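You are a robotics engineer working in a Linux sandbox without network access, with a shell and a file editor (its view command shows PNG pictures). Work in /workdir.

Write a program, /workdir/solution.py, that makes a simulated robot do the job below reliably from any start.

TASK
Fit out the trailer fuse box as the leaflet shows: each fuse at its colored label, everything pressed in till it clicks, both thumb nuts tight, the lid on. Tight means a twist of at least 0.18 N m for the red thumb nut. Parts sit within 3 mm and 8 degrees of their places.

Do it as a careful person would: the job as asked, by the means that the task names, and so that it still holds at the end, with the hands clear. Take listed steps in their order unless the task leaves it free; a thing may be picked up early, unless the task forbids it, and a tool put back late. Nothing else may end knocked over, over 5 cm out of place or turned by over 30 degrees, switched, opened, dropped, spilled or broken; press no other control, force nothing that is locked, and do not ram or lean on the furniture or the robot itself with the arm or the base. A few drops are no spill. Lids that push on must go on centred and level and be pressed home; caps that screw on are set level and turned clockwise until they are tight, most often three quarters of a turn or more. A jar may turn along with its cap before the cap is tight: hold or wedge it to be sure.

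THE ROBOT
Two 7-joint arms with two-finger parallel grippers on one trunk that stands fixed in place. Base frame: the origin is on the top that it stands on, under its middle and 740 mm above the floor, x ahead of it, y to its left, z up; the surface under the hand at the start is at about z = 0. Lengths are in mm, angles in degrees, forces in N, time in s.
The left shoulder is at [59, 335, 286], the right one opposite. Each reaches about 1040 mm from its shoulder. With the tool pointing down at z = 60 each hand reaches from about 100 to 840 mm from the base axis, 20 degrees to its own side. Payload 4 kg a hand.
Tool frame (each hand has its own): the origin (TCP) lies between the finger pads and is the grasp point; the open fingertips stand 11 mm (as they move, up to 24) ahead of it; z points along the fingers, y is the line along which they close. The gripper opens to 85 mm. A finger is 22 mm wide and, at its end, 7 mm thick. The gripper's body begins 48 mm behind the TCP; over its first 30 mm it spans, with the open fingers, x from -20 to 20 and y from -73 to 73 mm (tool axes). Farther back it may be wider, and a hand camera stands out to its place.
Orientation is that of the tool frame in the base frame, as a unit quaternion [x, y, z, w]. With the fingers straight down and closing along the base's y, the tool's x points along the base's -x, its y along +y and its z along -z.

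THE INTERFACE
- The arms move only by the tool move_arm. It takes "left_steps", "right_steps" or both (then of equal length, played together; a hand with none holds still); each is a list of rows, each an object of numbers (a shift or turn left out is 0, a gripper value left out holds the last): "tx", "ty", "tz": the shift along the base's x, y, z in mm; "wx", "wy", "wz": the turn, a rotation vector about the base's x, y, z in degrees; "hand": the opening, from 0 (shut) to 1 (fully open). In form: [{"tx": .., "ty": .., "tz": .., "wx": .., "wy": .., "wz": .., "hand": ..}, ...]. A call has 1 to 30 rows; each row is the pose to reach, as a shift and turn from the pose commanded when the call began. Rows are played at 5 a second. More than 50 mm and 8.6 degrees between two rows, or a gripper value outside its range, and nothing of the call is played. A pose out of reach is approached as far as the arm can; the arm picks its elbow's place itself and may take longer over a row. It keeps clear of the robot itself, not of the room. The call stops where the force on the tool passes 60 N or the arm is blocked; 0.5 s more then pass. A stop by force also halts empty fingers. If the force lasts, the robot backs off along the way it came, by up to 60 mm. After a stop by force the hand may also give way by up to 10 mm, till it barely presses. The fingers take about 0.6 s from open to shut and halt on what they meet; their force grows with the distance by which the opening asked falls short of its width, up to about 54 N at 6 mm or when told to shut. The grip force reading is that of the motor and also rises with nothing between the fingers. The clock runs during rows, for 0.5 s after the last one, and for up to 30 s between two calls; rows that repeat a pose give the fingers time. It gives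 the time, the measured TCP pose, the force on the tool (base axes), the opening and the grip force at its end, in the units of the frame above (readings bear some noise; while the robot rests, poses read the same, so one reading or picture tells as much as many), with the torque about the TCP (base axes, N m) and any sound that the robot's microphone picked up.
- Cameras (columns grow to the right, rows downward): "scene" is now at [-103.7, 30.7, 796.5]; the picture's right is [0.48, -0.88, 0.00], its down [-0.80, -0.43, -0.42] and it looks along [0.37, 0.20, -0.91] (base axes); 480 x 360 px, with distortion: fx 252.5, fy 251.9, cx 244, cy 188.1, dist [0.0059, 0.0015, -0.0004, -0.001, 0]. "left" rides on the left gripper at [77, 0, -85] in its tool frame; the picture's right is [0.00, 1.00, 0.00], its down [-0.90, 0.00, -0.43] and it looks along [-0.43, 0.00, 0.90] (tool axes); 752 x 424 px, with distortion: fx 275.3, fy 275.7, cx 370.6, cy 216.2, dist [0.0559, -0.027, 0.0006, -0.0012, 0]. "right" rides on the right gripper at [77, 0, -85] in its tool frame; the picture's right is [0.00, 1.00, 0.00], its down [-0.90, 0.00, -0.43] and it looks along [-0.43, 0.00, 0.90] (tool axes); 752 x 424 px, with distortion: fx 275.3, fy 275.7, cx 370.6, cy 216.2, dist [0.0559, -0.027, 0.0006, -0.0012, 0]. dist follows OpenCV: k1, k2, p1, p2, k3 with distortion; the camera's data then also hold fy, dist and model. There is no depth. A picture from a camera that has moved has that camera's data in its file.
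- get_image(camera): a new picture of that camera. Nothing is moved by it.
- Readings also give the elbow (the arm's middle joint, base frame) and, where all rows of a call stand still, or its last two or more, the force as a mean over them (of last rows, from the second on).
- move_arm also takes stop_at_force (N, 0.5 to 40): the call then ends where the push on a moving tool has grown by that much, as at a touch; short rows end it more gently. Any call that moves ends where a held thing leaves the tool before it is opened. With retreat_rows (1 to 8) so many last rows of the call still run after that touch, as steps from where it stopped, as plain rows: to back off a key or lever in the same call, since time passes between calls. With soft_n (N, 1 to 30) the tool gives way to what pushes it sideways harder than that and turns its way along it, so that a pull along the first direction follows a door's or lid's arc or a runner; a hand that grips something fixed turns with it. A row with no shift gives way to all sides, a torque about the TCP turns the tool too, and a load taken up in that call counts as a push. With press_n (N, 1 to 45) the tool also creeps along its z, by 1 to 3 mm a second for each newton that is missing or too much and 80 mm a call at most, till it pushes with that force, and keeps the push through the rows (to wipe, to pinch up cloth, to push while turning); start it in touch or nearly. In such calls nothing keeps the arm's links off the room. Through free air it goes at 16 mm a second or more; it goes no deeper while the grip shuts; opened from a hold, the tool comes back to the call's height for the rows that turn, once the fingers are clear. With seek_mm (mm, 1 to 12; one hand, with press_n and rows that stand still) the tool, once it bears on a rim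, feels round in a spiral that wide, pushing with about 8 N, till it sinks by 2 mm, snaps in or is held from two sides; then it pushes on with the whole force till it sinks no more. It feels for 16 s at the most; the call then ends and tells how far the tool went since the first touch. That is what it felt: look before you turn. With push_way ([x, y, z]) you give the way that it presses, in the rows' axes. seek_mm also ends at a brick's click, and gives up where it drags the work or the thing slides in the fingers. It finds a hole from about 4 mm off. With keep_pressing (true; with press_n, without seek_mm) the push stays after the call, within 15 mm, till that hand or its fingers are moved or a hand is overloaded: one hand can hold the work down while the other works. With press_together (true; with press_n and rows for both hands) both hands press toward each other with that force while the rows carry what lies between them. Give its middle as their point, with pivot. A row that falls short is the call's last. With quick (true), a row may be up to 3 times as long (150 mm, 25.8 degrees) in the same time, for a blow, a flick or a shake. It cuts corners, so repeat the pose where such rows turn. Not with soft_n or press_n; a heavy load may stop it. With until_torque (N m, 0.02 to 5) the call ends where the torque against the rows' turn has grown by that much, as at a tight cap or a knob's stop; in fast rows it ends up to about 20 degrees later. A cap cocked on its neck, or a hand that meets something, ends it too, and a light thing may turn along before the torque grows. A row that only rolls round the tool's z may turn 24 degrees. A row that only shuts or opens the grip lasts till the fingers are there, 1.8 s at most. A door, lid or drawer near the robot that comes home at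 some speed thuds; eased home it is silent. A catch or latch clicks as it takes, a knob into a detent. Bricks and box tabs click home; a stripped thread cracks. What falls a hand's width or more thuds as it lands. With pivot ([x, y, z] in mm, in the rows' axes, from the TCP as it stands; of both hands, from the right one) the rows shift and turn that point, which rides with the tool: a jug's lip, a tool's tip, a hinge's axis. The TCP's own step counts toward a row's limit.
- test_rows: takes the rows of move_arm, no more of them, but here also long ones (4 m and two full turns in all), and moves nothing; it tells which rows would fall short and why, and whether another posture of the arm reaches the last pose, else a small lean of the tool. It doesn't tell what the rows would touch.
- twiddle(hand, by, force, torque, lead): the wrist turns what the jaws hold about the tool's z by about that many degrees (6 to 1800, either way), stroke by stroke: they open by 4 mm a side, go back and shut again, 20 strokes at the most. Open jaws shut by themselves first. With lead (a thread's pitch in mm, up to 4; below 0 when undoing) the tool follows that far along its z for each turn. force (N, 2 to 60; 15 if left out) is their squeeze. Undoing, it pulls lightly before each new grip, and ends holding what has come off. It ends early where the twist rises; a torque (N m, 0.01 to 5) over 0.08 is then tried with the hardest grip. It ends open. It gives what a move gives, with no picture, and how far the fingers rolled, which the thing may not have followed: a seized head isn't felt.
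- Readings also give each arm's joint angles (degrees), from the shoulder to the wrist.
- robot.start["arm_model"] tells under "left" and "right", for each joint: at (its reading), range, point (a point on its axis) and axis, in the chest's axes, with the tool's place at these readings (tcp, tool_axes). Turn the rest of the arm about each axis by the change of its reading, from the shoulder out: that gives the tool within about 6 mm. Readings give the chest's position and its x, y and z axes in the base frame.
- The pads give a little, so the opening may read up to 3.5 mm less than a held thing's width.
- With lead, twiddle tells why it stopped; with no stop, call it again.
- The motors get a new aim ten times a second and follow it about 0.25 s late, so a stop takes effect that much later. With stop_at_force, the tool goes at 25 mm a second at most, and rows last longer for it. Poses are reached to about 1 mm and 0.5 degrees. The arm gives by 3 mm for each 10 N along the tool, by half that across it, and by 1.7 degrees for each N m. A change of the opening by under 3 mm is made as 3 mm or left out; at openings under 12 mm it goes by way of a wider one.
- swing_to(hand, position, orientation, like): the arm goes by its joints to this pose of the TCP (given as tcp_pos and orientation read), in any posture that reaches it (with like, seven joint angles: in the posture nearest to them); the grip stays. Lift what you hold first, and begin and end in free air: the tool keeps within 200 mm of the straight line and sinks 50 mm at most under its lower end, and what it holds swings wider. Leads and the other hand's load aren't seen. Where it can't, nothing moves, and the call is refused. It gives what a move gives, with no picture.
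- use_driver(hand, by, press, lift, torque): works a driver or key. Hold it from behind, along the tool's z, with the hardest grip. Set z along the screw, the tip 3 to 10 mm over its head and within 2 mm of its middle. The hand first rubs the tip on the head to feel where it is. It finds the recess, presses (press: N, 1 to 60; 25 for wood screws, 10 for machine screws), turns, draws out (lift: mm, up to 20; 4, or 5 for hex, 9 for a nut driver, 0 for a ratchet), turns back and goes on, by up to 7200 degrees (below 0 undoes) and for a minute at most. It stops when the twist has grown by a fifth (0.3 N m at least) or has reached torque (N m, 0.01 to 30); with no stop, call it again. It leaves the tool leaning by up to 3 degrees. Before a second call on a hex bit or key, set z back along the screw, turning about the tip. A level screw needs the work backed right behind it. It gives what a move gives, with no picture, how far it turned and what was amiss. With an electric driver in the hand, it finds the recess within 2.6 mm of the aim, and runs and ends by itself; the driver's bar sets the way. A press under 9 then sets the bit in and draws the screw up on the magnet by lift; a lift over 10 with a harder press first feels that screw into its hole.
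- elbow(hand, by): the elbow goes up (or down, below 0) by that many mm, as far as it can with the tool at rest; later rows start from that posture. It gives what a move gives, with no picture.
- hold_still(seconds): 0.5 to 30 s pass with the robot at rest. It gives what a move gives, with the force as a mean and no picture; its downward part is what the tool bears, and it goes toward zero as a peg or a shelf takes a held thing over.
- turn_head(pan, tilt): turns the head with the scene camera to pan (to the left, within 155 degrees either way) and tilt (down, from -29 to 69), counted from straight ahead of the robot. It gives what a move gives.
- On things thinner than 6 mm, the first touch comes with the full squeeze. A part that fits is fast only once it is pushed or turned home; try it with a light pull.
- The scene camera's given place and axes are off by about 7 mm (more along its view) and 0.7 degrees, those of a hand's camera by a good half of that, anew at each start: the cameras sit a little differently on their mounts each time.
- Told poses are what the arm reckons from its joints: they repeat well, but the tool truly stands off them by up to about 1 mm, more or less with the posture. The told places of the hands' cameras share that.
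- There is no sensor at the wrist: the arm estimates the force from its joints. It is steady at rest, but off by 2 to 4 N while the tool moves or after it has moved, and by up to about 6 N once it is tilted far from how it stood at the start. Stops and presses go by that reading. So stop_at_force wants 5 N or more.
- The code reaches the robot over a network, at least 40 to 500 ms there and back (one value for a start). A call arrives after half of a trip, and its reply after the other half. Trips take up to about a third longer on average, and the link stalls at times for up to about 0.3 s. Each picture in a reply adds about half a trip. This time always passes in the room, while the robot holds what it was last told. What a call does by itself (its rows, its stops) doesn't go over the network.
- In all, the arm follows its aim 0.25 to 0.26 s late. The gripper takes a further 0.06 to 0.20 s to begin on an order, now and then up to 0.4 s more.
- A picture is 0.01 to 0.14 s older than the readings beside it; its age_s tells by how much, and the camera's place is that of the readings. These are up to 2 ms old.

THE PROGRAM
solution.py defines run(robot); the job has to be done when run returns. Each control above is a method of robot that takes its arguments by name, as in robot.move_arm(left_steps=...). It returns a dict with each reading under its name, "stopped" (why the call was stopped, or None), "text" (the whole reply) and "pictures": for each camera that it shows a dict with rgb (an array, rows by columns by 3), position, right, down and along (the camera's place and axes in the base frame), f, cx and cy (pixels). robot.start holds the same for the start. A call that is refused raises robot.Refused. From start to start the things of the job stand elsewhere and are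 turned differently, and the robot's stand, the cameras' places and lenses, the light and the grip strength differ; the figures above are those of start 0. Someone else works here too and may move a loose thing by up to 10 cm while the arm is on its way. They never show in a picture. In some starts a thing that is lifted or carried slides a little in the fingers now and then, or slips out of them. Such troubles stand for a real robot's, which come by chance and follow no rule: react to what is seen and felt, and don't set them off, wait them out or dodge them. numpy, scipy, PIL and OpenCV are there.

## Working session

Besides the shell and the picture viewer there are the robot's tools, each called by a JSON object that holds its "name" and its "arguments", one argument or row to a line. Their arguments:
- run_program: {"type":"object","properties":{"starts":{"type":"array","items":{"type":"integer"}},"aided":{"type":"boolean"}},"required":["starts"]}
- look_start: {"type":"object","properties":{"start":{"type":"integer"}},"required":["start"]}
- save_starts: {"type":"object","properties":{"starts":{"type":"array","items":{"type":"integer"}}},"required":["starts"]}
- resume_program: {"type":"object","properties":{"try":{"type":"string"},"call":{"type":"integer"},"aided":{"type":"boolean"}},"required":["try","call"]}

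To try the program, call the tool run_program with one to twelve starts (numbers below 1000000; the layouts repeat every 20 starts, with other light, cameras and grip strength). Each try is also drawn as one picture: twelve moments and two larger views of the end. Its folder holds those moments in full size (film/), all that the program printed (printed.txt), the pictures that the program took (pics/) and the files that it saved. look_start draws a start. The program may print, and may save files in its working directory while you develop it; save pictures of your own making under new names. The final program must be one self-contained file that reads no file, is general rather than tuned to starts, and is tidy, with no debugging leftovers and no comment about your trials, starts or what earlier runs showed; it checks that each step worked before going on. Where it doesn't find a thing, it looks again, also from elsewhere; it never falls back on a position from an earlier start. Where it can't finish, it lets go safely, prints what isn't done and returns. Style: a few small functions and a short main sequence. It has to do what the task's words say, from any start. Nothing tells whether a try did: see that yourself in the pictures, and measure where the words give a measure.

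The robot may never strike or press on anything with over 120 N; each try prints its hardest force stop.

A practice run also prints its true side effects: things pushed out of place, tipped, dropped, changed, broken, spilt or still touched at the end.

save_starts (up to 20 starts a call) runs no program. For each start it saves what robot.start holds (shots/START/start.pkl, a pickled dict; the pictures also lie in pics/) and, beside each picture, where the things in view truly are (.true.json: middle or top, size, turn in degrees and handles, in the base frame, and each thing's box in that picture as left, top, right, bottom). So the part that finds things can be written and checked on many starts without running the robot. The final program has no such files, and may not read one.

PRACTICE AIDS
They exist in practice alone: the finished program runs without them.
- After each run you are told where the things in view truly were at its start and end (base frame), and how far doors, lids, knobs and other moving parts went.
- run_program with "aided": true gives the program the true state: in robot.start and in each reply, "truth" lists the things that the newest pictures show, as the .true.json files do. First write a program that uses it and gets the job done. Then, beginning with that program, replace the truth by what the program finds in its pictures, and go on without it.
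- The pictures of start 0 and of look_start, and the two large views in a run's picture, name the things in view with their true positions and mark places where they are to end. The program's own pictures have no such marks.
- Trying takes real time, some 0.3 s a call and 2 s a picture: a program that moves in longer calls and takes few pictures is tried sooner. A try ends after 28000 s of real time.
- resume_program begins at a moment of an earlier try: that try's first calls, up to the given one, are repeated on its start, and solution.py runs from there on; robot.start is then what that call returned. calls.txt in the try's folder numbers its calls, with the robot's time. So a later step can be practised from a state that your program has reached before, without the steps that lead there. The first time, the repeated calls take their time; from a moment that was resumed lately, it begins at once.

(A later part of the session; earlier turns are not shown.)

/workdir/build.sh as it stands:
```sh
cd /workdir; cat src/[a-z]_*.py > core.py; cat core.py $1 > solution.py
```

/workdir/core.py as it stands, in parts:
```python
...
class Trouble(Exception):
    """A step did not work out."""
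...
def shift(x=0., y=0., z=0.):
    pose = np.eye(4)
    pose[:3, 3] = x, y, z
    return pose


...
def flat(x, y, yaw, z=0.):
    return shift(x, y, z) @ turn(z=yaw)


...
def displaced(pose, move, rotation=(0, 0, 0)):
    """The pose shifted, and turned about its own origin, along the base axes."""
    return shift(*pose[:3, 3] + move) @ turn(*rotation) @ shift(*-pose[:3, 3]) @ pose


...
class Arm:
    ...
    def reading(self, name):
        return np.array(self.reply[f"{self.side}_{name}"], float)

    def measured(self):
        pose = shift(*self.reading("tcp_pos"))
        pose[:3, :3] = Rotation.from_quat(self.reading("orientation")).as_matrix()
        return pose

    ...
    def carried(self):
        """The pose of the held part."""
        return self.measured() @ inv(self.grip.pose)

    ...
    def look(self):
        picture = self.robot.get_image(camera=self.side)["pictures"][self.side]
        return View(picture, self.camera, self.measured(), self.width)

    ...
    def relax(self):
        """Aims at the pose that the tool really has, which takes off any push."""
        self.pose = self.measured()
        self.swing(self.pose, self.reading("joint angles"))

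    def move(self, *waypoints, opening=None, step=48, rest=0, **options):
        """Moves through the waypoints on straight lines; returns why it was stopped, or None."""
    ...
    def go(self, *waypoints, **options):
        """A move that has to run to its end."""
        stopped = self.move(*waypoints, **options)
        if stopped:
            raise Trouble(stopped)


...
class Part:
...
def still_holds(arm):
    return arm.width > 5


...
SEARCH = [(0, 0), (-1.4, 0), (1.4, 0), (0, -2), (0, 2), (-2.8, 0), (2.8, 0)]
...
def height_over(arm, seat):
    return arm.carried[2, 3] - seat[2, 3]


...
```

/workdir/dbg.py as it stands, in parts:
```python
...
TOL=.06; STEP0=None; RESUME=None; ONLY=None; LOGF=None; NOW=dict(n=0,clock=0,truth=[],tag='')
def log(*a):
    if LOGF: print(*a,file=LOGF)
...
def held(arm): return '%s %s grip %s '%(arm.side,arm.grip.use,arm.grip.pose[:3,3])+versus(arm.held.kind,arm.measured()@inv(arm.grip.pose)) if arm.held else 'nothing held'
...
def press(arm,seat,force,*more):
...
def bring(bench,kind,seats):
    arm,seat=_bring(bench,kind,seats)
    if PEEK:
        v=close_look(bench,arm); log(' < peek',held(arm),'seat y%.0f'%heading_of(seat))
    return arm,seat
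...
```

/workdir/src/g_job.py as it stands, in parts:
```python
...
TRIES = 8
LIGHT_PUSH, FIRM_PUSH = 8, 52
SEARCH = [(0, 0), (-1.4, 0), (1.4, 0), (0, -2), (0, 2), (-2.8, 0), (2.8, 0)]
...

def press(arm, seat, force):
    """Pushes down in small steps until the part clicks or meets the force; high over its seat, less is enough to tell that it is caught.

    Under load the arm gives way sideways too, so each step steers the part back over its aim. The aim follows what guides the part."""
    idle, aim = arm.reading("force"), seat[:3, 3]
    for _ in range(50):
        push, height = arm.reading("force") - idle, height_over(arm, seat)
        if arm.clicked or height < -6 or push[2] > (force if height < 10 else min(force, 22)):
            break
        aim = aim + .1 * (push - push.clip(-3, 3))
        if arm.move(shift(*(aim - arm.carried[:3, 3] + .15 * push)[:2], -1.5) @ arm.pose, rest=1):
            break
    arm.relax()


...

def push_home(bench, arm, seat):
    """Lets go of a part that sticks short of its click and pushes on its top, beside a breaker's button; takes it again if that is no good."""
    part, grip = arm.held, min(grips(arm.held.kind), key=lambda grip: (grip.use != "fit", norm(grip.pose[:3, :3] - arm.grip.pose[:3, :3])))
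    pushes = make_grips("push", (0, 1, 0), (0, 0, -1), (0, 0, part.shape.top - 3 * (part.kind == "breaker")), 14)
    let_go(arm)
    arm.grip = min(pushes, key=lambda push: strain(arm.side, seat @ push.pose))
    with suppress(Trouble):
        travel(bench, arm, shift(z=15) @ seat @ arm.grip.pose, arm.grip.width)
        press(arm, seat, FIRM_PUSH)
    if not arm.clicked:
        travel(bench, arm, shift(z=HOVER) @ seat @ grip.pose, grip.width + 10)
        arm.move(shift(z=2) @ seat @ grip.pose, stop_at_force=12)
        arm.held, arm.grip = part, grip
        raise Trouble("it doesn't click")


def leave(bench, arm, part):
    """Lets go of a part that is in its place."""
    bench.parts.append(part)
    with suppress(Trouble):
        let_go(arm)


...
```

{"name": "resume_program", "arguments": {
  "try": "025_start4",
  "call": 57,
  "aided": true
}}

```text
start 4: the program crashed; ended at 168 s after 0 calls; force stops 0; side effects: none; picture: runs/026_start4/film.png
truly, at the start (base frame, mm): main fuse middle [206.0, -21.0, 29.0], turned -2.0 degrees; green blade fuse middle [255.0, -129.0, 27.0], turned -92.0 degrees; yellow blade fuse middle [301.0, -85.0, 27.0], turned -92.0 degrees; circuit breaker middle [298.0, -177.0, 32.0], turned -92.0 degrees; orange blade fuse middle [260.0, 9.0, 27.0], turned -92.0 degrees; blue blade fuse middle [303.0, -39.0, 27.0], turned -92.0 degrees; red blade fuse middle [258.0, -37.0, 27.0], turned -92.0 degrees; orange blade fuse middle [250.0, 87.0, 9.0], turned -58.0 degrees; yellow blade fuse middle [256.0, -83.0, 27.0], turned -92.0 degrees; green blade fuse middle [299.0, -131.0, 27.0], turned -92.0 degrees; circuit breaker middle [253.0, -175.0, 32.0], turned -92.0 degrees; plug-in relay middle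 [437.0, -171.0, 14.0], turned 174.0 degrees; turn signal flasher middle [338.0, 69.0, 14.0], turned 180.0 degrees; plug-in relay middle [118.0, 51.0, 14.0], turned 119.0 degrees; plug-in relay middle [126.0, 101.0, 14.0], turned 75.0 degrees; red thumb nut middle [202.0, -111.0, 32.0], turned -92.0 degrees
truly, at the end (base frame, mm): main fuse middle [206.0, -21.0, 29.0], turned -2.0 degrees; green blade fuse middle [255.0, -129.0, 27.0], turned -92.0 degrees; yellow blade fuse middle [301.0, -85.0, 27.0], turned -92.0 degrees; circuit breaker middle [298.0, -177.0, 32.0], turned -92.0 degrees; orange blade fuse middle [260.0, 9.0, 27.0], turned -92.0 degrees; blue blade fuse middle [303.0, -39.0, 27.0], turned -92.0 degrees; red blade fuse middle [258.0, -37.0, 27.0], turned -92.0 degrees; orange blade fuse middle [250.0, 87.0, 9.0], turned -58.0 degrees; yellow blade fuse middle [256.0, -83.0, 27.0], turned -92.0 degrees; green blade fuse middle [299.0, -131.0, 27.0], turned -92.0 degrees; circuit breaker middle [253.0, -175.0, 32.0], turned -92.0 degrees; plug-in relay middle [437.0, -171.0, 14.0], turned 174.0 degrees; turn signal flasher middle [338.0, 69.0, 14.0], turned 180.0 degrees; plug-in relay middle [118.0, 51.0, 14.0], turned 119.0 degrees; plug-in relay middle [126.0, 101.0, 14.0], turned 75.0 degrees; red thumb nut middle [202.0, -111.0, 32.0], turned -92.0 degrees
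Traceback (most recent call last):
  File "solution.py", line 1540, in run
    RESUME='%s/ck_%02d.pk'%hit[0]; log('RESUME',RESUME)
                           ~~~^^^
IndexError: list index out of range
```

```bash
cd /workdir && cat > cfg.py <<'E'
TRIES=1; MAXFAIL=1; RESUME='025_*4'; ONLY=1; TOL=.6; VERBOSE=2; SEARCH=SEARCH[:3]
E
sh build.sh "dbg.py cfg.py"
```

```text
(no output)
```

{"name": "resume_program", "arguments": {
  "try": "025_start4",
  "call": 57,
  "aided": true
}}

```text
start 4: the program ran to its end; ended at 324 s after 94 calls; force stops 0; side effects: none; picture: runs/027_start4/film.png
truly, at the start (base frame, mm): main fuse middle [206.0, -21.0, 29.0], turned -2.0 degrees; green blade fuse middle [255.0, -129.0, 27.0], turned -92.0 degrees; yellow blade fuse middle [301.0, -85.0, 27.0], turned -92.0 degrees; circuit breaker middle [298.0, -177.0, 32.0], turned -92.0 degrees; orange blade fuse middle [260.0, 9.0, 27.0], turned -92.0 degrees; blue blade fuse middle [303.0, -39.0, 27.0], turned -92.0 degrees; red blade fuse middle [258.0, -37.0, 27.0], turned -92.0 degrees; orange blade fuse middle [250.0, 87.0, 9.0], turned -58.0 degrees; yellow blade fuse middle [256.0, -83.0, 27.0], turned -92.0 degrees; green blade fuse middle [299.0, -131.0, 27.0], turned -92.0 degrees; circuit breaker middle [253.0, -175.0, 32.0], turned -92.0 degrees; plug-in relay middle [437.0, -171.0, 14.0], turned 174.0 degrees; turn signal flasher middle [338.0, 69.0, 14.0], turned 180.0 degrees; plug-in relay middle [118.0, 51.0, 14.0], turned 119.0 degrees; plug-in relay middle [126.0, 101.0, 14.0], turned 75.0 degrees; red thumb nut middle [202.0, -111.0, 32.0], turned -92.0 degrees
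truly, at the end (base frame, mm): main fuse middle [206.0, -21.0, 29.0], turned -2.0 degrees; green blade fuse middle [255.0, -129.0, 27.0], turned -92.0 degrees; yellow blade fuse middle [301.0, -85.0, 27.0], turned -92.0 degrees; circuit breaker middle [298.0, -177.0, 32.0], turned -92.0 degrees; orange blade fuse middle [260.0, 9.0, 27.0], turned -92.0 degrees; blue blade fuse middle [303.0, -39.0, 27.0], turned -92.0 degrees; red blade fuse middle [258.0, -37.0, 27.0], turned -92.0 degrees; orange blade fuse middle [250.0, 87.0, 9.0], turned -58.0 degrees; yellow blade fuse middle [256.0, -83.0, 27.0], turned -92.0 degrees; green blade fuse middle [299.0, -131.0, 27.0], turned -92.0 degrees; circuit breaker middle [253.0, -175.0, 32.0], turned -92.0 degrees; plug-in relay middle [437.0, -171.0, 14.0], turned 174.0 degrees; turn signal flasher middle [338.0, 69.0, 14.0], turned 180.0 degrees; plug-in relay middle [490.0, 0.0, 14.0], turned -45.0 degrees; plug-in relay middle [295.0, 349.0, 43.0], turned -90.0 degrees; red thumb nut middle [202.0, -111.0, 32.0], turned -92.0 degrees
```

```bash
cd /workdir && sed -n '/< peek/,$p' runs/027_start4/log.txt | sed 's/  */ /g; s/\[ /[/g' | cut -c1-170 | head -50
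```

```text
 < peek left fit grip [0. 0. 35.3] est [295 349 58] y-0 t0 | err [0.7 -0.1 0.7] true y-90.0 t0 seat y-0
 #107 287s move_ l n2 -> [296.1 348.8 86.3] F [0.6 0.3 1.6] w 28.1 
 [-0.1 0.1 14.7] cmd [0.2 -0.1 1.3] rot [-0. -0.1 -0.1] F [-1.3 -0.1 -0.6] M [0.03, -0.17, 0.04] err [0.4 -0.2 1.2] true y-90.0 t0 
 [-0.5 -0.6 12.8] cmd [0.4 0.5 1.7] rot [-0. -0.1 -0.2] F [0. 0.2 -1.2] M [-0.03, 0.1, -0.03] err [1. -0.9 0.3] true y-90.0 t0 
 [0.5 0.3 11.6] cmd [-0.7 -0.5 1.4] rot [-0. -0.1 -0.1] F [-0.2 -0.3 -1.7] M [0.0, 0.03, 0.0] err [1. -1. 1.1] true y-90.0 t0 
 [0.1 -0.4 9.8] cmd [0.3 0.8 1.7] rot [-0. -0.1 -0.1] F [-0.2 -0.9 -0.7] M [0.04, -0.02, -0.14] err [0.6 -0.7 0.3] true y-90.0 t0 
 [-0.3 0.1 8.4] cmd [0.2 -0.1 1.6] rot [-0. -0.1 -0.1] F [0. -0.7 -1.4] M [0.08, -0.01, -0.14] err [0.2 -1.2 0.9] true y-90.0 t0 
 [-0. 0.2 7.1] cmd [-0.3 0.1 1.4] rot [-0. -0.1 -0.1] F [-0.3 -0.4 -1.6] M [0.06, 0.0, -0.14] err [0.5 -1.1 0.6] true y-90.0 t0 
 [-0.3 -0.3 5.4] cmd [0.4 0.4 1.6] rot [-0. -0.1 -0.1] F [0.2 -1. -0.2] M [0.22, 0.05, -0.11] err [0.2 -0.6 0.9] true y-90.0 t0 
 [0.8 -0.5 4.8] cmd [-0.8 0.3 0.7] rot [-0. -0.2 -0.1] F [1.1 -2.8 2.2] M [0.12, 0.0, -0.08] err [0.3 -0.8 1.3] true y-90.0 t1 
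 [0.9 -0.6 4.8] cmd [-0.4 0.5 -0.8] rot [-0.1 -0.3 -0.1] F [1.3 -3.2 4.8] M [0.22, 0.02, -0.04] err [0.4 -0.9 1.3] true y-90.0 t1 
 [0.8 -0.5 4.8] cmd [-1. 0.4 -2.3] rot [-0.2 -0.3 -0.1] F [1.4 -5.2 10.4] M [0.09, 0.03, -0.07] err [0.3 -0.8 1.3] true y-90.0 t1 
 [0.9 -0.6 4.8] cmd [-1.7 0.6 -3.8] rot [-0.1 -0.5 -0.1] F [1.1 -1.9 13.3] M [0.14, 0.02, -0.11] err [0.3 -0.9 1.3] true y-90.0 t1 
 [0.8 -0.6 4.7] cmd [-2.1 0.1 -5.2] rot [-0.1 -0.7 -0.1] F [2.6 -2.9 18.3] M [0.18, 0.01, -0.08] err [0.2 -0.9 1.2] true y-90.0 t2 
 [0.7 -0.6 4.7] cmd [-2.7 0.2 -6.7] rot [-0.1 -0.7 -0.1] F [2.5 -3. 21.2] M [0.17, 0.01, -0.08] err [0.1 -0.9 1.2] true y-90.0 t2 
 [0.7 -0.6 4.7] cmd [-3.2 0.2 -8.2] rot [-0. -0.7 -0.1] F [1.7 -3.2 27. ] M [0.19, 0.04, -0.08] err [0.1 -0.9 1.2] true y-90.0 t2 
 [0.8 -0.7 4.5] cmd [-3.5 0.2 -9.5] rot [0.2 -0.8 -0.1] F [2.8 -2.1 28.7] M [0.26, 0.11, -0.05] err [0.2 -1. 1. ] true y-90.0 t2 
 [0.7 -0.6 4.4] cmd [-4. 0.1 -10.9] rot [0.3 -0.7 0. ] F [3.2 -4.7 34.5] M [0.33, 0.23, 0.09] err [0.1 -0.9 0.9] true y-90.0 t2 
 [1.2 -0.9 4.1] cmd [-5. 0.6 -12.1] rot [0.5 -0.5 0.1] F [1.3 -2.5 37.2] M [0.26, 0.16, 0.05] err [0.6 -1.3 0.6] true y-90.0 t2 
 [1.2 -1. 3.9] cmd [-5.1 0.2 -13.4] rot [0.6 -0.7 0.1] F [2.7 -3.1 40.5] M [0.34, 0.19, 0.06] err [0.6 -0.4 1.4] true y-90.0 t2 
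 [1.4 -0.8 0.9] cmd [-6.1 -0.2 -11.9] rot [0.1 -1. -0.1] F [6.1 -1.4 33.8] M [-0.04, 0.03, -0.03] err [0.8 -1.1 0.4] true y-90.0 t1 snap
 [1.5 -0.8 0.9] cmd [-0.1 0. 0. ] rot [0. 0.1 0. ] F [0.9 -0.1 -1.8] M [0.05, -0.07, 0.03] err [0.8 -1.1 0.4] true y-90.0 t1 
 < press #147 n40 True [1.5 -0.8 0.9] F [2.7 -3.1 40.5] 
 #148 318s move_ l n2 -> [296.8 347.8 71.1] F [0.5 -0.2 0.2] w 37.6 
 #149 319s move_ l n2 -> [295.9 347.8 121.5] F [0.1 0.2 -0.9] w 37.6 
 > travel ('left', '(290.0,600.0,330.0 y-10 t180)')
 #150 323s swing l n0 -> [289.6 600.7 330.2] F [0.1 0.3 -1.1] w 37.6 
 #151 324s move_ l n1 -> [289.8 600.6 329.9] F [0.1 0.3 -1.1] w 85.2 
END call 151 clock 324.3 cpu 12
```

```bash
cd /workdir && cat > cfg.py <<'E'
TRIES=1; MAXFAIL=1; RESUME='025_*4'; ONLY=1; TOL=.6; VERBOSE=1
def _press(arm, seat, force):
    idle, aim = arm.reading("force"), seat[:3, 3]
    wobble = [(0, 0)] + [r * np.array([np.cos(a), np.sin(a)]) for r, a in zip(np.linspace(.8, 2, 14), np.arange(14) * 1.3)]
    for _ in range(70):
        push, height = arm.reading("force") - idle, height_over(arm, seat)
        if arm.clicked or height < -6 or height > 10 and push[2] > 22 or len(wobble) == 1:
            break
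        if push[2] > force or len(wobble) < 15:
            wobble.pop(0)
        aim = aim + .1 * (push - push.clip(-5, 5))
        if arm.move(shift(*(aim - arm.carried[:3, 3] + .15 * push)[:2] + wobble[0], np.clip(.3 * (push[2] - force - 2), -1.5, 1)) @ arm.pose, rest=1):
            break
    arm.relax()
def plug_in(bench, kind, place, height=35):
    arm, seat = bring(bench, kind, [flat(*place, yaw, height) for yaw in ((0,) if kind in ("relay", "flasher") else (0, 180))])
    start = shift(z=-5) @ arm.pose
    for off in ((1.4,0),(0,1.3),(-1.6,0),(0,-1.8)):
        log('TRIAL',off)
        arm.go(shift(z=3) @ start, rest=1); arm.go(displaced(start,(0,0,-3)), rest=1); arm.clicked=False
        press(arm, seat @ shift(*off), 50)
        for i in range(6):
            arm.move(shift(z=6) @ arm.pose, rest=1)
            if height_over(arm,seat)>8: break
        arm.relax(); arm.look(); log(held(arm))
E
sh build.sh "dbg.py cfg.py"
```

```text
(no output)
```

{"name": "resume_program", "arguments": {
  "try": "025_start4",
  "call": 57,
  "aided": true
}}

```text
start 4: the program ran to its end; ended at 455 s after 187 calls; force stops 0; side effects: none; picture: runs/028_start4/film.png
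truly, at the start (base frame, mm): main fuse middle [206.0, -21.0, 29.0], turned -2.0 degrees; green blade fuse middle [255.0, -129.0, 27.0], turned -92.0 degrees; yellow blade fuse middle [301.0, -85.0, 27.0], turned -92.0 degrees; circuit breaker middle [298.0, -177.0, 32.0], turned -92.0 degrees; orange blade fuse middle [260.0, 9.0, 27.0], turned -92.0 degrees; blue blade fuse middle [303.0, -39.0, 27.0], turned -92.0 degrees; red blade fuse middle [258.0, -37.0, 27.0], turned -92.0 degrees; orange blade fuse middle [250.0, 87.0, 9.0], turned -58.0 degrees; yellow blade fuse middle [256.0, -83.0, 27.0], turned -92.0 degrees; green blade fuse middle [299.0, -131.0, 27.0], turned -92.0 degrees; circuit breaker middle [253.0, -175.0, 32.0], turned -92.0 degrees; plug-in relay middle [437.0, -171.0, 14.0], turned 174.0 degrees; turn signal flasher middle [338.0, 69.0, 14.0], turned 180.0 degrees; plug-in relay middle [118.0, 51.0, 14.0], turned 119.0 degrees; plug-in relay middle [126.0, 101.0, 14.0], turned 75.0 degrees; red thumb nut middle [202.0, -111.0, 32.0], turned -92.0 degrees
truly, at the end (base frame, mm): main fuse middle [206.0, -21.0, 29.0], turned -2.0 degrees; green blade fuse middle [255.0, -129.0, 27.0], turned -92.0 degrees; yellow blade fuse middle [301.0, -85.0, 27.0], turned -92.0 degrees; circuit breaker middle [298.0, -177.0, 32.0], turned -92.0 degrees; orange blade fuse middle [260.0, 9.0, 27.0], turned -92.0 degrees; blue blade fuse middle [303.0, -39.0, 27.0], turned -92.0 degrees; red blade fuse middle [258.0, -37.0, 27.0], turned -92.0 degrees; orange blade fuse middle [250.0, 87.0, 9.0], turned -58.0 degrees; yellow blade fuse middle [256.0, -83.0, 27.0], turned -92.0 degrees; green blade fuse middle [299.0, -131.0, 27.0], turned -92.0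 degrees; circuit breaker middle [253.0, -175.0, 32.0], turned -92.0 degrees; plug-in relay middle [437.0, -171.0, 14.0], turned 174.0 degrees; turn signal flasher middle [338.0, 69.0, 14.0], turned 180.0 degrees; plug-in relay middle [490.0, 0.0, 14.0], turned -45.0 degrees; plug-in relay middle [531.0, -119.0, 15.0], turned -116.0 degrees; red thumb nut middle [202.0, -111.0, 32.0], turned -92.0 degrees
```

```bash
cd /workdir && sed -n '/< peek/,$p' runs/028_start4/log.txt | sed 's/  */ /g; s/\[ /[/g; s/ rot \[[^]]*\]//' | cut -c1-130 | head -150
```

```text
 < peek left fit grip [0. 0. 35.3] est [294 349 58] y-0 t0 | err [-0.1 -1.2 0.8] true y-90.0 t0 seat y-0
TRIAL (1.4, 0)
 #107 287s move_ l n2 -> [295.9 349.1 83.1] F [0.8 0.2 2.3] w 28.1 
 #108 288s move_ l n2 -> [295.7 348.6 77.2] F [1.1 -1.2 0.6] w 28.1 
 [-0.3 0.1 6.4] cmd [-1.2 -0.2 0.6] F [-1.7 1.4 2.4] M [-0.15, -0.03, -0.15] 
 [-0.3 0.1 6.4] cmd [0.6 -0. -0.9] F [-1.6 1.4 5.3] M [-0.15, -0.05, -0.13] 
 [-0.2 0.2 6.3] cmd [0.5 -0.1 -2.3] F [-2.8 0. 11. ] M [-0.22, 0.06, -0.12] 
 [-0.2 0.2 6. ] cmd [0.6 0. -3.5] F [-2.4 0.7 13.6] M [-0.17, 0.04, -0.18] 
 [-0.1 -0.1 5.6] cmd [0.3 0.1 -4.6] F [-3.1 0.7 17.5] M [-0.14, 0.06, -0.19] 
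 [-0.1 -0.1 5.3] cmd [0.1 0. -5.8] F [-3.5 1.1 22.7] M [-0.19, 0.16, -0.21] 
 [-0.1 -0. 5.3] cmd [-0.4 0.1 -7.3] F [-2.6 -1.5 26.2] M [-0.21, 0.26, -0.1] 
 [-0.1 0.1 5.3] cmd [-0.8 0.2 -8.8] F [-2.9 -1.5 29.3] M [-0.31, 0.31, -0.21] 
 [-0. 0. 5.2] cmd [-1.2 0.2 -10.2] F [-3.4 2.7 35.1] M [-0.29, 0.44, -0.25] 
 [-0. 0. 5.2] cmd [-1.6 -0.1 -11.7] F [-2.9 0.3 37.5] M [-0.27, 0.4, -0.17] 
 [0. 0. 5.2] cmd [-2.1 0.3 -13.2] F [-2.8 1.7 42.9] M [-0.26, 0.39, -0.18] 
 [0.1 0.1 5. ] cmd [-2.4 0.2 -14.5] F [-2.6 -0.7 45.3] M [-0.32, 0.37, -0.13] 
 [0.7 0. 4.5] cmd [-3.3 0.6 -15.5] F [-2. 0.6 47.9] M [-0.3, 0.28, -0.13] 
 [0.9 -0.1 4.3] cmd [-3.8 0.4 -16.8] F [-0.6 -0.2 50.5] M [-0.43, 0.23, -0.14] 
 [0.9 0. 4.3] cmd [-4.8 0.5 -18. ] F [-0.6 -0.2 50.3] M [-0.4, 0.21, -0.16] 
 [1. 0. 4.2] cmd [-5. 0.5 -18.4] F [-0.2 -2.9 53.1] M [-0.32, 0.13, -0.14] 
 [1.1 0. 4.1] cmd [-5.7 1.3 -18.8] F [1.5 -4.1 53.2] M [-0.53, 0.14, -0.24] 
 [1.1 -0.1 4. ] cmd [-7.5 1.5 -18.4] F [4.2 -1.2 48.2] M [-0.17, 0.07, -0.05] 
 [1.2 0.1 4.1] cmd [-9.2 0.1 -18.1] F [3.1 4.2 52.2] M [-0.27, 0.04, -0.22] 
 [1.2 0.1 4. ] cmd [-9.1 -1. -19.1] F [2.8 0.3 52.6] M [-0.28, 0.04, -0.28] 
 [1.2 0. 4. ] cmd [-8.6 -0.2 -19.1] F [3.7 -2.4 52.4] M [-0.32, 0.04, -0.24] 
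 [1.4 0.2 3.8] cmd [-9.2 1. -18.7] F [7.2 1.3 55.1] M [-0.2, -0.11, -0.14] 
 [1.4 0.2 3.8] cmd [-11.2 1.1 -18.6] F [9.5 3.8 51.2] M [-0.26, -0.12, -0.19] 
 [1.5 0.2 3.7] cmd [-12.2 0. -17.6] F [7.7 8.2 52.6] M [-0.05, -0.19, -0.24] 
 [1.5 0.1 3.6] cmd [-10.6 -0.8 -17.7] F [4.9 1.1 50.2] M [-0.12, -0.2, -0.14] 
 [1.5 0. 3.2] cmd [-8.4 1.2 -17.1] F [3.6 -6.6 55. ] M [-0.3, -0.2, -0.05] 
 [1.6 -0.2 3.1] cmd [-8.5 3.4 -17.6] F [6.3 -3.9 51.7] M [-0.17, -0.1, -0.22] 
 [1.6 -0.1 3.1] cmd [-10.4 2.8 -16.7] F [8.4 2.5 51. ] M [-0.29, -0.15, -0.41] 
 [1.6 -0.2 3.1] cmd [0. 0.2 0. ] F [-1.2 2.3 0. ] M [-0.34, -0.3, -0.16] 
 < press #137 n29 False [1.6 -0.2 3.1] F [7.2 1.3 55.1] 
 #138 322s move_ l n2 -> [298.1 348.4 79.2] F [0.5 0. -1.3] w 28.1 
 #139 323s swing l n0 -> [298.1 348.4 79.2] F [0.5 0.4 -1.3] w 28.1 
 #140 look left
left fit grip [0. 0. 35.3] est [297 349 51] y-0 t2 | err [1.4 -0.4 -0.6] true y-90.0 t3
TRIAL (0, 1.3)
 #141 325s move_ l n2 -> [296. 348.3 83.3] F [0.9 0.2 -1. ] w 28.1 
 #142 326s move_ l n2 -> [296.9 348.9 77.4] F [1.4 -1. 0.1] w 28.1 
 [1.1 -0.2 6. ] cmd [-0.7 -1.1 1. ] F [1.5 0.6 1.1] M [0.12, -0.03, 0.06] 
 [1.2 0.3 4.8] cmd [-1.9 -0.5 0.7] F [2.7 0. 2.6] M [0.14, -0.03, -0.12] 
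 [1.2 0.4 4.8] cmd [-2.7 -0.2 -0.8] F [2.8 -0.2 5.4] M [0.2, -0.13, -0.11] 
 [1.2 0.2 4.7] cmd [-3.3 -0.3 -2.2] F [3.3 0.9 10.8] M [0.29, -0.13, -0.13] 
 [1.1 0.3 4.6] cmd [-3.9 -0.6 -3.6] F [4. 1.9 13.1] M [0.36, -0.19, -0.15] 
 [1.1 0.3 4.5] cmd [-4.6 -0.7 -5. ] F [3.7 2. 16.3] M [0.41, -0.22, -0.15] 
 [1.2 0.2 4.6] cmd [-5. -0.6 -6.6] F [3.5 0.1 22.8] M [0.38, -0.26, -0.15] 
 [1.2 0.2 4.5] cmd [-5.5 -0.4 -8. ] F [4.2 0.5 24.3] M [0.56, -0.39, -0.14] 
 [1.1 0.2 4.5] cmd [-6.1 -0.5 -9.5] F [3.4 -0.2 30.7] M [0.63, -0.37, -0.2] 
 [1.1 0.2 4.4] cmd [-6.5 -0.5 -10.9] F [4.1 0.9 32.9] M [0.73, -0.39, -0.12] 
 [1. 0.1 4.3] cmd [-7. -0.6 -12.3] F [3.4 1.3 39.1] M [0.75, -0.3, -0.11] 
 [0.6 0.2 3.8] cmd [-7. -0.8 -13.3] F [3.5 -0.3 41.4] M [0.7, -0.16, -0.13] 
 [0.4 0.2 3.3] cmd [-7.4 -0.6 -14.3] F [3.5 1.1 44.8] M [0.83, -0.02, -0.14] 
 [0.4 0.3 3.4] cmd [-7.6 -0.9 -15.9] F [4.2 2.1 46.9] M [0.87, 0.03, -0.05] 
 [0.3 0.1 3.3] cmd [-7.6 -0.9 -17.3] F [3.4 2. 55.8] M [0.84, 0.15, -0.18] 
 [0.3 0.2 3.1] cmd [-7.3 -0.9 -18.6] F [3.2 1.2 49.8] M [0.87, 0.07, -0.05] 
 [0.3 0.2 3. ] cmd [-6.4 -0.7 -17.5] F [1.8 -0.5 50.4] M [0.81, 0.1, -0.04] 
 [0.5 0.2 2.6] cmd [-6.1 0.2 -17.8] F [3. -2.1 59.8] M [0.59, 0.63, -0.17] 
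 [0.4 0.2 2.5] cmd [-6.8 0.4 -18.1] F [5.4 0.1 54.1] M [0.54, 0.67, -0.08] 
 [0.5 0.2 2.3] cmd [-7.7 -0.7 -16.9] F [3.2 3.7 48.9] M [0.97, 0.03, -0.17] 
 [0.3 0.2 2.1] cmd [-6.7 -2. -16.1] F [1.5 1.7 46.5] M [0.93, 0.02, -0.05] 
 [0.2 -0. 2. ] cmd [-5.2 -1.1 -16.9] F [1.8 -0.8 54.3] M [0.85, 0.19, 0.01] 
 [0.1 0. 1.9] cmd [-5.1 0.2 -18.3] F [2.9 -3.1 55.1] M [0.45, 0.73, -0.06] 
 [0.1 0. 1.7] cmd [-6.3 0.6 -17.5] F [2.6 0.3 49.5] M [0.85, 0.03, -0.18] 
 [0.1 -0. 1.5] cmd [-6.9 -1. -16.3] F [2.8 4.9 50.5] M [0.56, 0.74, -0.1] 
 [0. 0.1 1.3] cmd [-5.5 -2.3 -16.9] F [-1.4 1.2 57.7] M [0.59, 0.7, -0.16] 
 [-0.1 0. 1.1] cmd [-3.5 -1. -17.1] F [-0.2 -3. 53.4] M [0.33, 0.73, -0.14] 
 [-0. 0.1 1. ] cmd [-3.9 0.8 -16. ] F [2.8 -3.1 52. ] M [0.26, 0.74, -0.19] 
 [0.2 0.1 0.6] cmd [-5.9 0.6 -15.2] F [1.9 2.6 46.3] M [0.77, -0.11, -0.26] 
 [0.1 0. 0.6] cmd [0.1 0.1 0. ] F [0.9 0. 0.6] M [0.03, 0.52, -0.14] 
 < press #172 n30 False [0.1 0. 0.6] F [3. -2.1 59.8] 
 #173 361s move_ l n2 -> [294.8 349.4 76.3] F [0.9 -0.3 -0.7] w 28.1 
 #174 362s move_ l n2 -> [295.2 349.2 82.8] F [-0.2 -0.9 0.3] w 28.1 
 #175 363s swing l n0 -> [295. 349.1 82.6] F [-0.2 -0.8 0.4] w 28.1 
 #176 look left
left fit grip [0. 0. 35.3] est [294 350 55] y-0 t2 | err [0.1 -0.3 -4.2] true y-90.0 t2
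TRIAL (-1.6, 0)
 #177 365s move_ l n2 -> [295.6 348.3 83.7] F [0.1 -1.2 -0.4] w 28.1 
 #178 366s move_ l n2 -> [295.7 348.3 77.4] F [1.3 0.3 0.4] w 28.1 
 [1.2 0. 5.9] cmd [0.5 0.1 1.1] F [1.8 -1.7 0.3] M [0.01, -0.13, -0.14] 
 [1.8 0.3 4.3] cmd [-1.2 -0.1 1.2] F [3.1 -0.6 0.8] M [0.02, -0.36, -0.16] 
 [1.4 -0.2 3.1] cmd [-1.8 0.1 0.9] F [3.6 0.5 0.6] M [-0.08, -0.5, -0.11] 
 [1.4 0.1 2.2] cmd [-2.9 -0.6 0.3] F [5.3 0.6 0.7] M [-0.1, -0.49, -0.15] 
 [1.6 -0.2 1.2] cmd [-4. -0. -0.2] F [5.2 0.7 1.8] M [-0.15, -0.47, -0.09] 
 [1.6 -0.2 0.7] cmd [-4.5 -0.2 -1.2] F [5.6 -0.8 7.6] M [-0.13, -0.49, -0.14] 
 [1.6 -0.2 0.7] cmd [-5.3 0.2 -2.7] F [6.4 0.4 11.9] M [-0.08, -0.42, -0.13] 
 [1.6 -0.2 0.7] cmd [-6. 0.2 -4.2] F [6.7 -1.6 15.6] M [-0.13, -0.38, -0.13] 
 [1.5 -0.1 0.7] cmd [-6.4 0.4 -5.7] F [6.1 -1.5 22.2] M [-0.12, -0.3, -0.12] 
 [1.5 -0.1 0.7] cmd [-6.5 0.5 -7.2] F [7. 0.2 25.2] M [-0.07, -0.23, -0.12] 
 [1.6 -0.1 0.7] cmd [-6.7 0.3 -8.7] F [5.4 -0.9 32.1] M [-0.09, -0.12, -0.13] 
 [1.5 -0.1 0.4] cmd [-6.5 0.5 -9.9] F [5.1 -0.5 35.8] M [-0.07, -0.04, -0.13] 
 [1.6 -0.2 0.4] cmd [-6.6 0.6 -11.4] F [4.9 -0.2 42.3] M [-0.04, 0.07, -0.12] 
 [1.6 -0.1 0.3] cmd [-6.6 0.6 -12.8] F [4.7 0. 45.5] M [-0.03, 0.1, -0.12] 
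 [2. 0. 0.] cmd [-6.9 0.6 -14. ] F [4.6 -2.7 50.9] M [0.01, 0.01, -0.03] 
 [2.1 -0.1 -0.1] cmd [-7.1 0.9 -15.4] F [4.8 -0.1 51.5] M [0.09, -0.01, -0.12] 
 [2.1 -0. -0.2] cmd [-6.8 0.4 -15.6] F [4.1 -3.7 52. ] M [0.05, -0.04, -0.09] 
 [2.2 -0. -0.2] cmd [-7. 1.3 -15.8] F [7.6 -2.8 51.2] M [0.03, -0.08, -0.12] 
 [2.2 -0.1 -0.3] cmd [-8.5 1.4 -15.7] F [7.6 -2.4 51.5] M [0.05, -0.1, -0.13] 
 [2.3 -0.2 -0.4] cmd [-9.4 0.4 -15.8] F [7.6 3.7 50.5] M [0.25, -0.1, -0.15] 
 [2.3 -0.2 -0.4] cmd [-8.7 -0.8 -16. ] F [4.5 0.4 52.1] M [0.17, -0.03, -0.18] 
 [2.3 -0.3 -0.5] cmd [-7. 0.2 -16.3] F [3.8 -3.3 51.4] M [0.2, -0.28, -0.18] 
 [2.4 -0.3 -0.5] cmd [-7. 1.6 -16.3] F [6.4 -6.7 52.7] M [-0.04, -0.09, -0.17] 
 [2.4 -0.2 -0.6] cmd [-8.6 2. -16.4] F [8.3 1.7 51. ] M [0.15, -0.09, -0.22] 
 [5.2 -1.3 -5.6] cmd [-11.1 0.5 -11.2] F [8.2 1.8 31.5] M [-0.34, -1.07, -0.37] snap
 [5.3 -1.4 -5.6] cmd [0. 0. 0.] F [0.6 -1. 1. ] M [-0.02, -0.37, -0.23] 
 < press #204 n26 True [5.3 -1.4 -5.6] F [6.4 -6.7 52.7] 
 #205 396s move_ l n2 -> [298. 347.6 64.9] F [3.8 0.1 -14.2] M [-0.07, -0.23, -0.09] w 28.1 
 #206 397s move_ l n2 -> [297.9 347.8 76.2] F [0.1 -0.1 -0.1] w 28.1 HEARD pop 
 #207 398s move_ l n2 -> [297.7 347.7 83. ] F [0.4 -0.3 -1.6] w 28.1 
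 #208 400s swing l n0 -> [297.6 347.6 82.8] F [0.4 -0.4 -1.6] w 28.1 
 #209 look left
left fit grip [0. 0. 35.3] est [297 347 55] y-0 t3 | err [2.3 -0.5 -6. ] true y-90.0 t1
TRIAL (0, -1.8)
 #210 401s move_ l n2 -> [296.2 348.1 82.7] F [-0.4 0.2 -1.3] w 28.1 
 #211 402s move_ l n2 -> [295.9 348.6 77.1] F [0.1 -2.1 -0.2] w 28.1 
 [-0.2 0.2 5.5] cmd [0.4 1.5 1.5] F [0.4 2.3 0.7] M [-0.27, 0.08, 0.01] 
 [-0. 0.4 5.3] cmd [-0. -0.2 0.2] F [-0.4 1.6 3.2] M [-0.31, 0.04, 0.13] 
 [0. 0.3 5.3] cmd [0.1 -0. -1.3] F [-1.1 1.9 10.6] M [-0.31, 0.13, 0.12] 
 [0. 0.3 5.2] cmd [-0. -0.2 -2.7] F [-1.4 2. 14.2] M [-0.31, 0.19, 0.12] 
 [-0.1 0.4 5.2] cmd [-0.1 -0.2 -4.2] F [-2. 2.5 20.9] M [-0.31, 0.28, 0.12] 
 [-0.1 0.4 5.2] cmd [-0.5 -0.2 -5.7] F [-2.3 2.7 24.4] M [-0.29, 0.36, 0.1] 
 [-0.1 0.3 5.2] cmd [-0.5 -0.1 -7.2] F [-1.3 4.1 30.9] M [-0.2, 0.46, 0.11] 
 [-0.1 0.3 5.2] cmd [-0.8 -0.1 -8.7] F [-1.1 2.4 34.1] M [-0.22, 0.46, 0.1] 
 [-0.1 0.3 5.2] cmd [-0.9 0.2 -10.2] F [-1.5 2.7 40.6] M [-0.19, 0.56, 0.11] 
 [0.4 0.7 4.9] cmd [-1.5 -0.1 -11.4] F [-1.4 3. 42.5] M [-0.2, 0.58, 0.1] 
 [1.5 0.2 3.5] cmd [-2.6 0.6 -11.5] F [-0.1 5.3 42.8] M [-0.3, 0.56, 0.13] 
 [2.2 0.2 2.2] cmd [-3.6 0.2 -11.7] F [3.4 4.7 43.9] M [-0.36, 0.52, 0.19] 
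 [2.8 0.3 1.2] cmd [-5.5 0.7 -12.2] F [5.6 1.6 43.8] M [-0.37, 0.46, 0.21] 
 [3.4 0.3 0.2] cmd [-7.7 1.2 -12.7] F [7.9 1.7 44.2] M [-0.34, 0.36, 0.23] 
 [4. 0.5 -0.7] cmd [-9.9 1. -13.3] F [11.2 2. 44.5] M [-0.32, 0.29, 0.24] 
 [4.6 0.3 -2. ] cmd [-12.2 1.2 -13.5] F [15.8 6.4 49.2] M [-0.34, 0.25, 0.17] 
 [3.3 0.1 -4.6] cmd [-12.4 1.2 -12.4] F [16. 1.4 42.9] M [-0.09, 0.43, 0.22] 
 [3.8 0.4 -6.3] cmd [-13.1 1.7 -11.5] F [13.3 -0.3 45.1] M [-0.15, 0.41, 0.26] 
 [3.7 0.5 -6.3] cmd [0. -0.1 0. ] F [-0.8 3.2 1.5] M [-0.35, -0.03, 0.14] 
 < press #230 n19 False [3.7 0.5 -6.3] F [15.8 6.4 49.2] 
 #231 425s move_ l n2 -> [298.9 347.3 69.7] F [0. -0.5 -1.4] w 28.1 
 #232 426s move_ l n2 -> [298.9 346.8 76. ] F [0.7 0.6 -1.3] w 28.1 
 #233 427s move_ l n2 -> [299.1 347.5 81.5] F [0. -0.4 -0.9] w 28.1 
 #234 428s swing l n0 -> [299. 347.4 81.4] F [0.1 -0.4 -0.9] w 28.1 
 #235 look left
left fit grip [0. 0. 35.3] est [298 347 54] y-0 t1 | err [1.1 -0.5 -13.4] true y-90.0 t28
 > set_down 
 > travel ('left', '(491.5,-120.0,98.3 y0 t180)')
 #236 432s move_ l n6 -> [293.7 346.8 330.3] F [0.8 -0.3 -1.6] w 28.1 
 #237 438s swing l n0 -> [491.5 -119.8 330. ] F [0.2 1. 0.3] w 28.1 
 #238 440s move_ l n7 -> [491.2 -120.3 97.6] F [1.1 0.1 1.3] w 28.1 
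 #239 443s move_ l n2 {'stop_at_force': 10} -> [491.5 -120.2 48.1] F [-0.3 0.1 -0.6] w 28.1 
 #240 444s move_ l n2 -> [491.4 -120.1 48.3] F [-0.3 0.1 -0.3] w 42.4 
 #241 446s move_ l n2 -> [491.4 -119.8 98.5] F [-0.1 -0.6 0. ] w 42.4 
```

```bash
cd /workdir && W=140 ./ev 025 | grep -v "^0 relay"
```

```text
== 025_start0 END call 954 clock 2145.3 cpu 120
== 025_start10 END call 969 clock 2092.5 cpu 96
15 thumb ! pick it isn't where it should be
17 lid ! pick stopped in row 2 (left hand): the held thing left the tool
== 025_start12 END call 839 clock 2054.0 cpu 96
10 orange ! pick it isn't where it should be
== 025_start13 END call 928 clock 2128.1 cpu 102
12 green ! pick the fingers didn't get hold of it
== 025_start4 END call 1521 clock 3466.9 cpu 225
10 orange err [-0.1 -2. -0.7] true y90.0 t0 #874 n37 False [0.1 -1.5 1.5] F [-0.5 -0.8 0.2] 
10 orange > push_home 
10 orange ! push_home it doesn't click
      9 10 orange > survey 
== 025_start5 END call 982 clock 2324.1 cpu 137
== 025_start8 END call 1088 clock 2849.0 cpu 128
7 orange err [0.5 1.6 -0.6] true y90.0 t6 #520 n31 False [0.5 2. 0.5] F [0.3 1.3 52.7] 
7 orange > push_home 
7 orange #552 n28 True [0.1 -1.3 2.3] F [1.9 -2.2 43.4] 
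== 025_start9 END call 1002 clock 2342.2 cpu 108
```

```bash
cd /workdir && mkdir -p old/src4 && cp src/*.py old/src4/ && python3 - <<'E'
s=open('src/g_job.py').read()
a=s.index("def press(arm, seat, force):"); b=s.index("def push_home(")
new='''def press(arm, seat, force, until=-6):
    """Pushes down in small steps until the part clicks, meets the force or is down to a height over its seat.

    Under load the arm gives way sideways too, so each step steers the part back over its aim. The aim follows what guides the part."""
    idle, aim = arm.reading("force"), seat[:3, 3]
    for _ in range(50):
        push = arm.reading("force") - idle
        if arm.clicked or height_over(arm, seat) < until or push[2] > force:
            break
        aim = aim + .1 * (push - push.clip(-5, 5))
        if arm.move(shift(*(aim - arm.carried[:3, 3] + .1 * push)[:2], -1.5) @ arm.pose, rest=1):
            break
    arm.relax()


def enter(arm, seat, force, until=-6):
    """Lowers the held part into the opening of its seat, feeling round for it if need be."""
    start = shift(z=1) @ arm.pose
    for aim in (seat @ shift(*offset) for offset in SEARCH):
        arm.move(displaced(start, aim[:3, 3] - seat[:3, 3]), step=8, rest=1)
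        press(arm, aim, force, until)
        if not still_holds(arm):
            raise Trouble("it slipped out of the fingers")
        if height_over(arm, seat) < ENTERED:
            return
    raise Trouble("it doesn't go in")


def feel_seat(arm, seat):
    """Moves the part to and fro with its blades in their slots; returns the seat, set to the middle of that play."""
    for way in seat[:3, :2].T:
        start, ends = arm.pose, []
        for sign in (1, -1):
            arm.move(shift(*sign * PLAY * way) @ start, rest=1)
            ends.append((arm.carried - seat)[:3, 3] @ way)
            log('       end %.1f'%ends[-1], arm.reading('force'))
        seat = shift(*np.mean(ends) * way) @ seat
        arm.move(shift(*(seat - arm.carried)[:2, 3]) @ arm.measured(), rest=1)
    return seat


'''
s=s[:a]+new+s[b:]
s=s.replace("LIGHT_PUSH, FIRM_PUSH = 8, 52","LIGHT_PUSH, FEELING_PUSH, FIRM_PUSH = 8, 20, 52\nENTERED, PLAY = 8.5, 2.3")
open('src/g_job.py','w').write(s)
E
cat > cfg.py <<'E'
TRIES=1; MAXFAIL=1; RESUME='025_*4'; ONLY=1; TOL=.6; VERBOSE=1
def plug_in(bench, kind, place, height=35):
    global VERBOSE
    arm, seat = bring(bench, kind, [flat(*place, yaw, height) for yaw in ((0,) if kind in ("relay", "flasher") else (0, 180))])
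    start = arm.pose
    for off in ((1.2,.6),(-.6,-1.),(0,0)):
        log('TRIAL',off); VERBOSE=0
        arm.go(start, rest=1); arm.clicked=False
        enter(arm, seat @ shift(*off), FEELING_PUSH, ENTERED)
        mid = feel_seat(arm, seat); log('middle', (mid-seat)[:3,3]); VERBOSE=1
        press(arm, mid, 25 if any(off) else FIRM_PUSH)
        arm.look(); log(held(arm))
    leave(bench, arm, Part(kind, seat, measured=True, fitted=True))
E
sh build.sh "dbg.py cfg.py"
```

```text
(no output)
```

{"name": "resume_program", "arguments": {
  "try": "025_start4",
  "call": 57,
  "aided": true
}}

```text
start 4: the program ran to its end; ended at 387 s after 137 calls; force stops 0; side effects: none; picture: runs/029_start4/film.png
truly, at the start (base frame, mm): main fuse middle [206.0, -21.0, 29.0], turned -2.0 degrees; green blade fuse middle [255.0, -129.0, 27.0], turned -92.0 degrees; yellow blade fuse middle [301.0, -85.0, 27.0], turned -92.0 degrees; circuit breaker middle [298.0, -177.0, 32.0], turned -92.0 degrees; orange blade fuse middle [260.0, 9.0, 27.0], turned -92.0 degrees; blue blade fuse middle [303.0, -39.0, 27.0], turned -92.0 degrees; red blade fuse middle [258.0, -37.0, 27.0], turned -92.0 degrees; orange blade fuse middle [250.0, 87.0, 9.0], turned -58.0 degrees; yellow blade fuse middle [256.0, -83.0, 27.0], turned -92.0 degrees; green blade fuse middle [299.0, -131.0, 27.0], turned -92.0 degrees; circuit breaker middle [253.0, -175.0, 32.0], turned -92.0 degrees; plug-in relay middle [437.0, -171.0, 14.0], turned 174.0 degrees; turn signal flasher middle [338.0, 69.0, 14.0], turned 180.0 degrees; plug-in relay middle [118.0, 51.0, 14.0], turned 119.0 degrees; plug-in relay middle [126.0, 101.0, 14.0], turned 75.0 degrees; red thumb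 nut middle [202.0, -111.0, 32.0], turned -92.0 degrees
truly, at the end (base frame, mm): main fuse middle [206.0, -21.0, 29.0], turned -2.0 degrees; green blade fuse middle [255.0, -129.0, 27.0], turned -92.0 degrees; yellow blade fuse middle [301.0, -85.0, 27.0], turned -92.0 degrees; circuit breaker middle [298.0, -177.0, 32.0], turned -92.0 degrees; orange blade fuse middle [260.0, 9.0, 27.0], turned -92.0 degrees; blue blade fuse middle [303.0, -39.0, 27.0], turned -92.0 degrees; red blade fuse middle [258.0, -37.0, 27.0], turned -92.0 degrees; orange blade fuse middle [250.0, 87.0, 9.0], turned -58.0 degrees; yellow blade fuse middle [256.0, -83.0, 27.0], turned -92.0 degrees; green blade fuse middle [299.0, -131.0, 27.0], turned -92.0 degrees; circuit breaker middle [253.0, -175.0, 32.0], turned -92.0 degrees; plug-in relay middle [437.0, -171.0, 14.0], turned 174.0 degrees; turn signal flasher middle [338.0, 69.0, 14.0], turned 180.0 degrees; plug-in relay middle [490.0, 0.0, 14.0], turned -45.0 degrees; plug-in relay middle [296.0, 349.0, 47.0], turned -90.0 degrees; red thumb nut middle [202.0, -111.0, 32.0], turned -92.0 degrees
```

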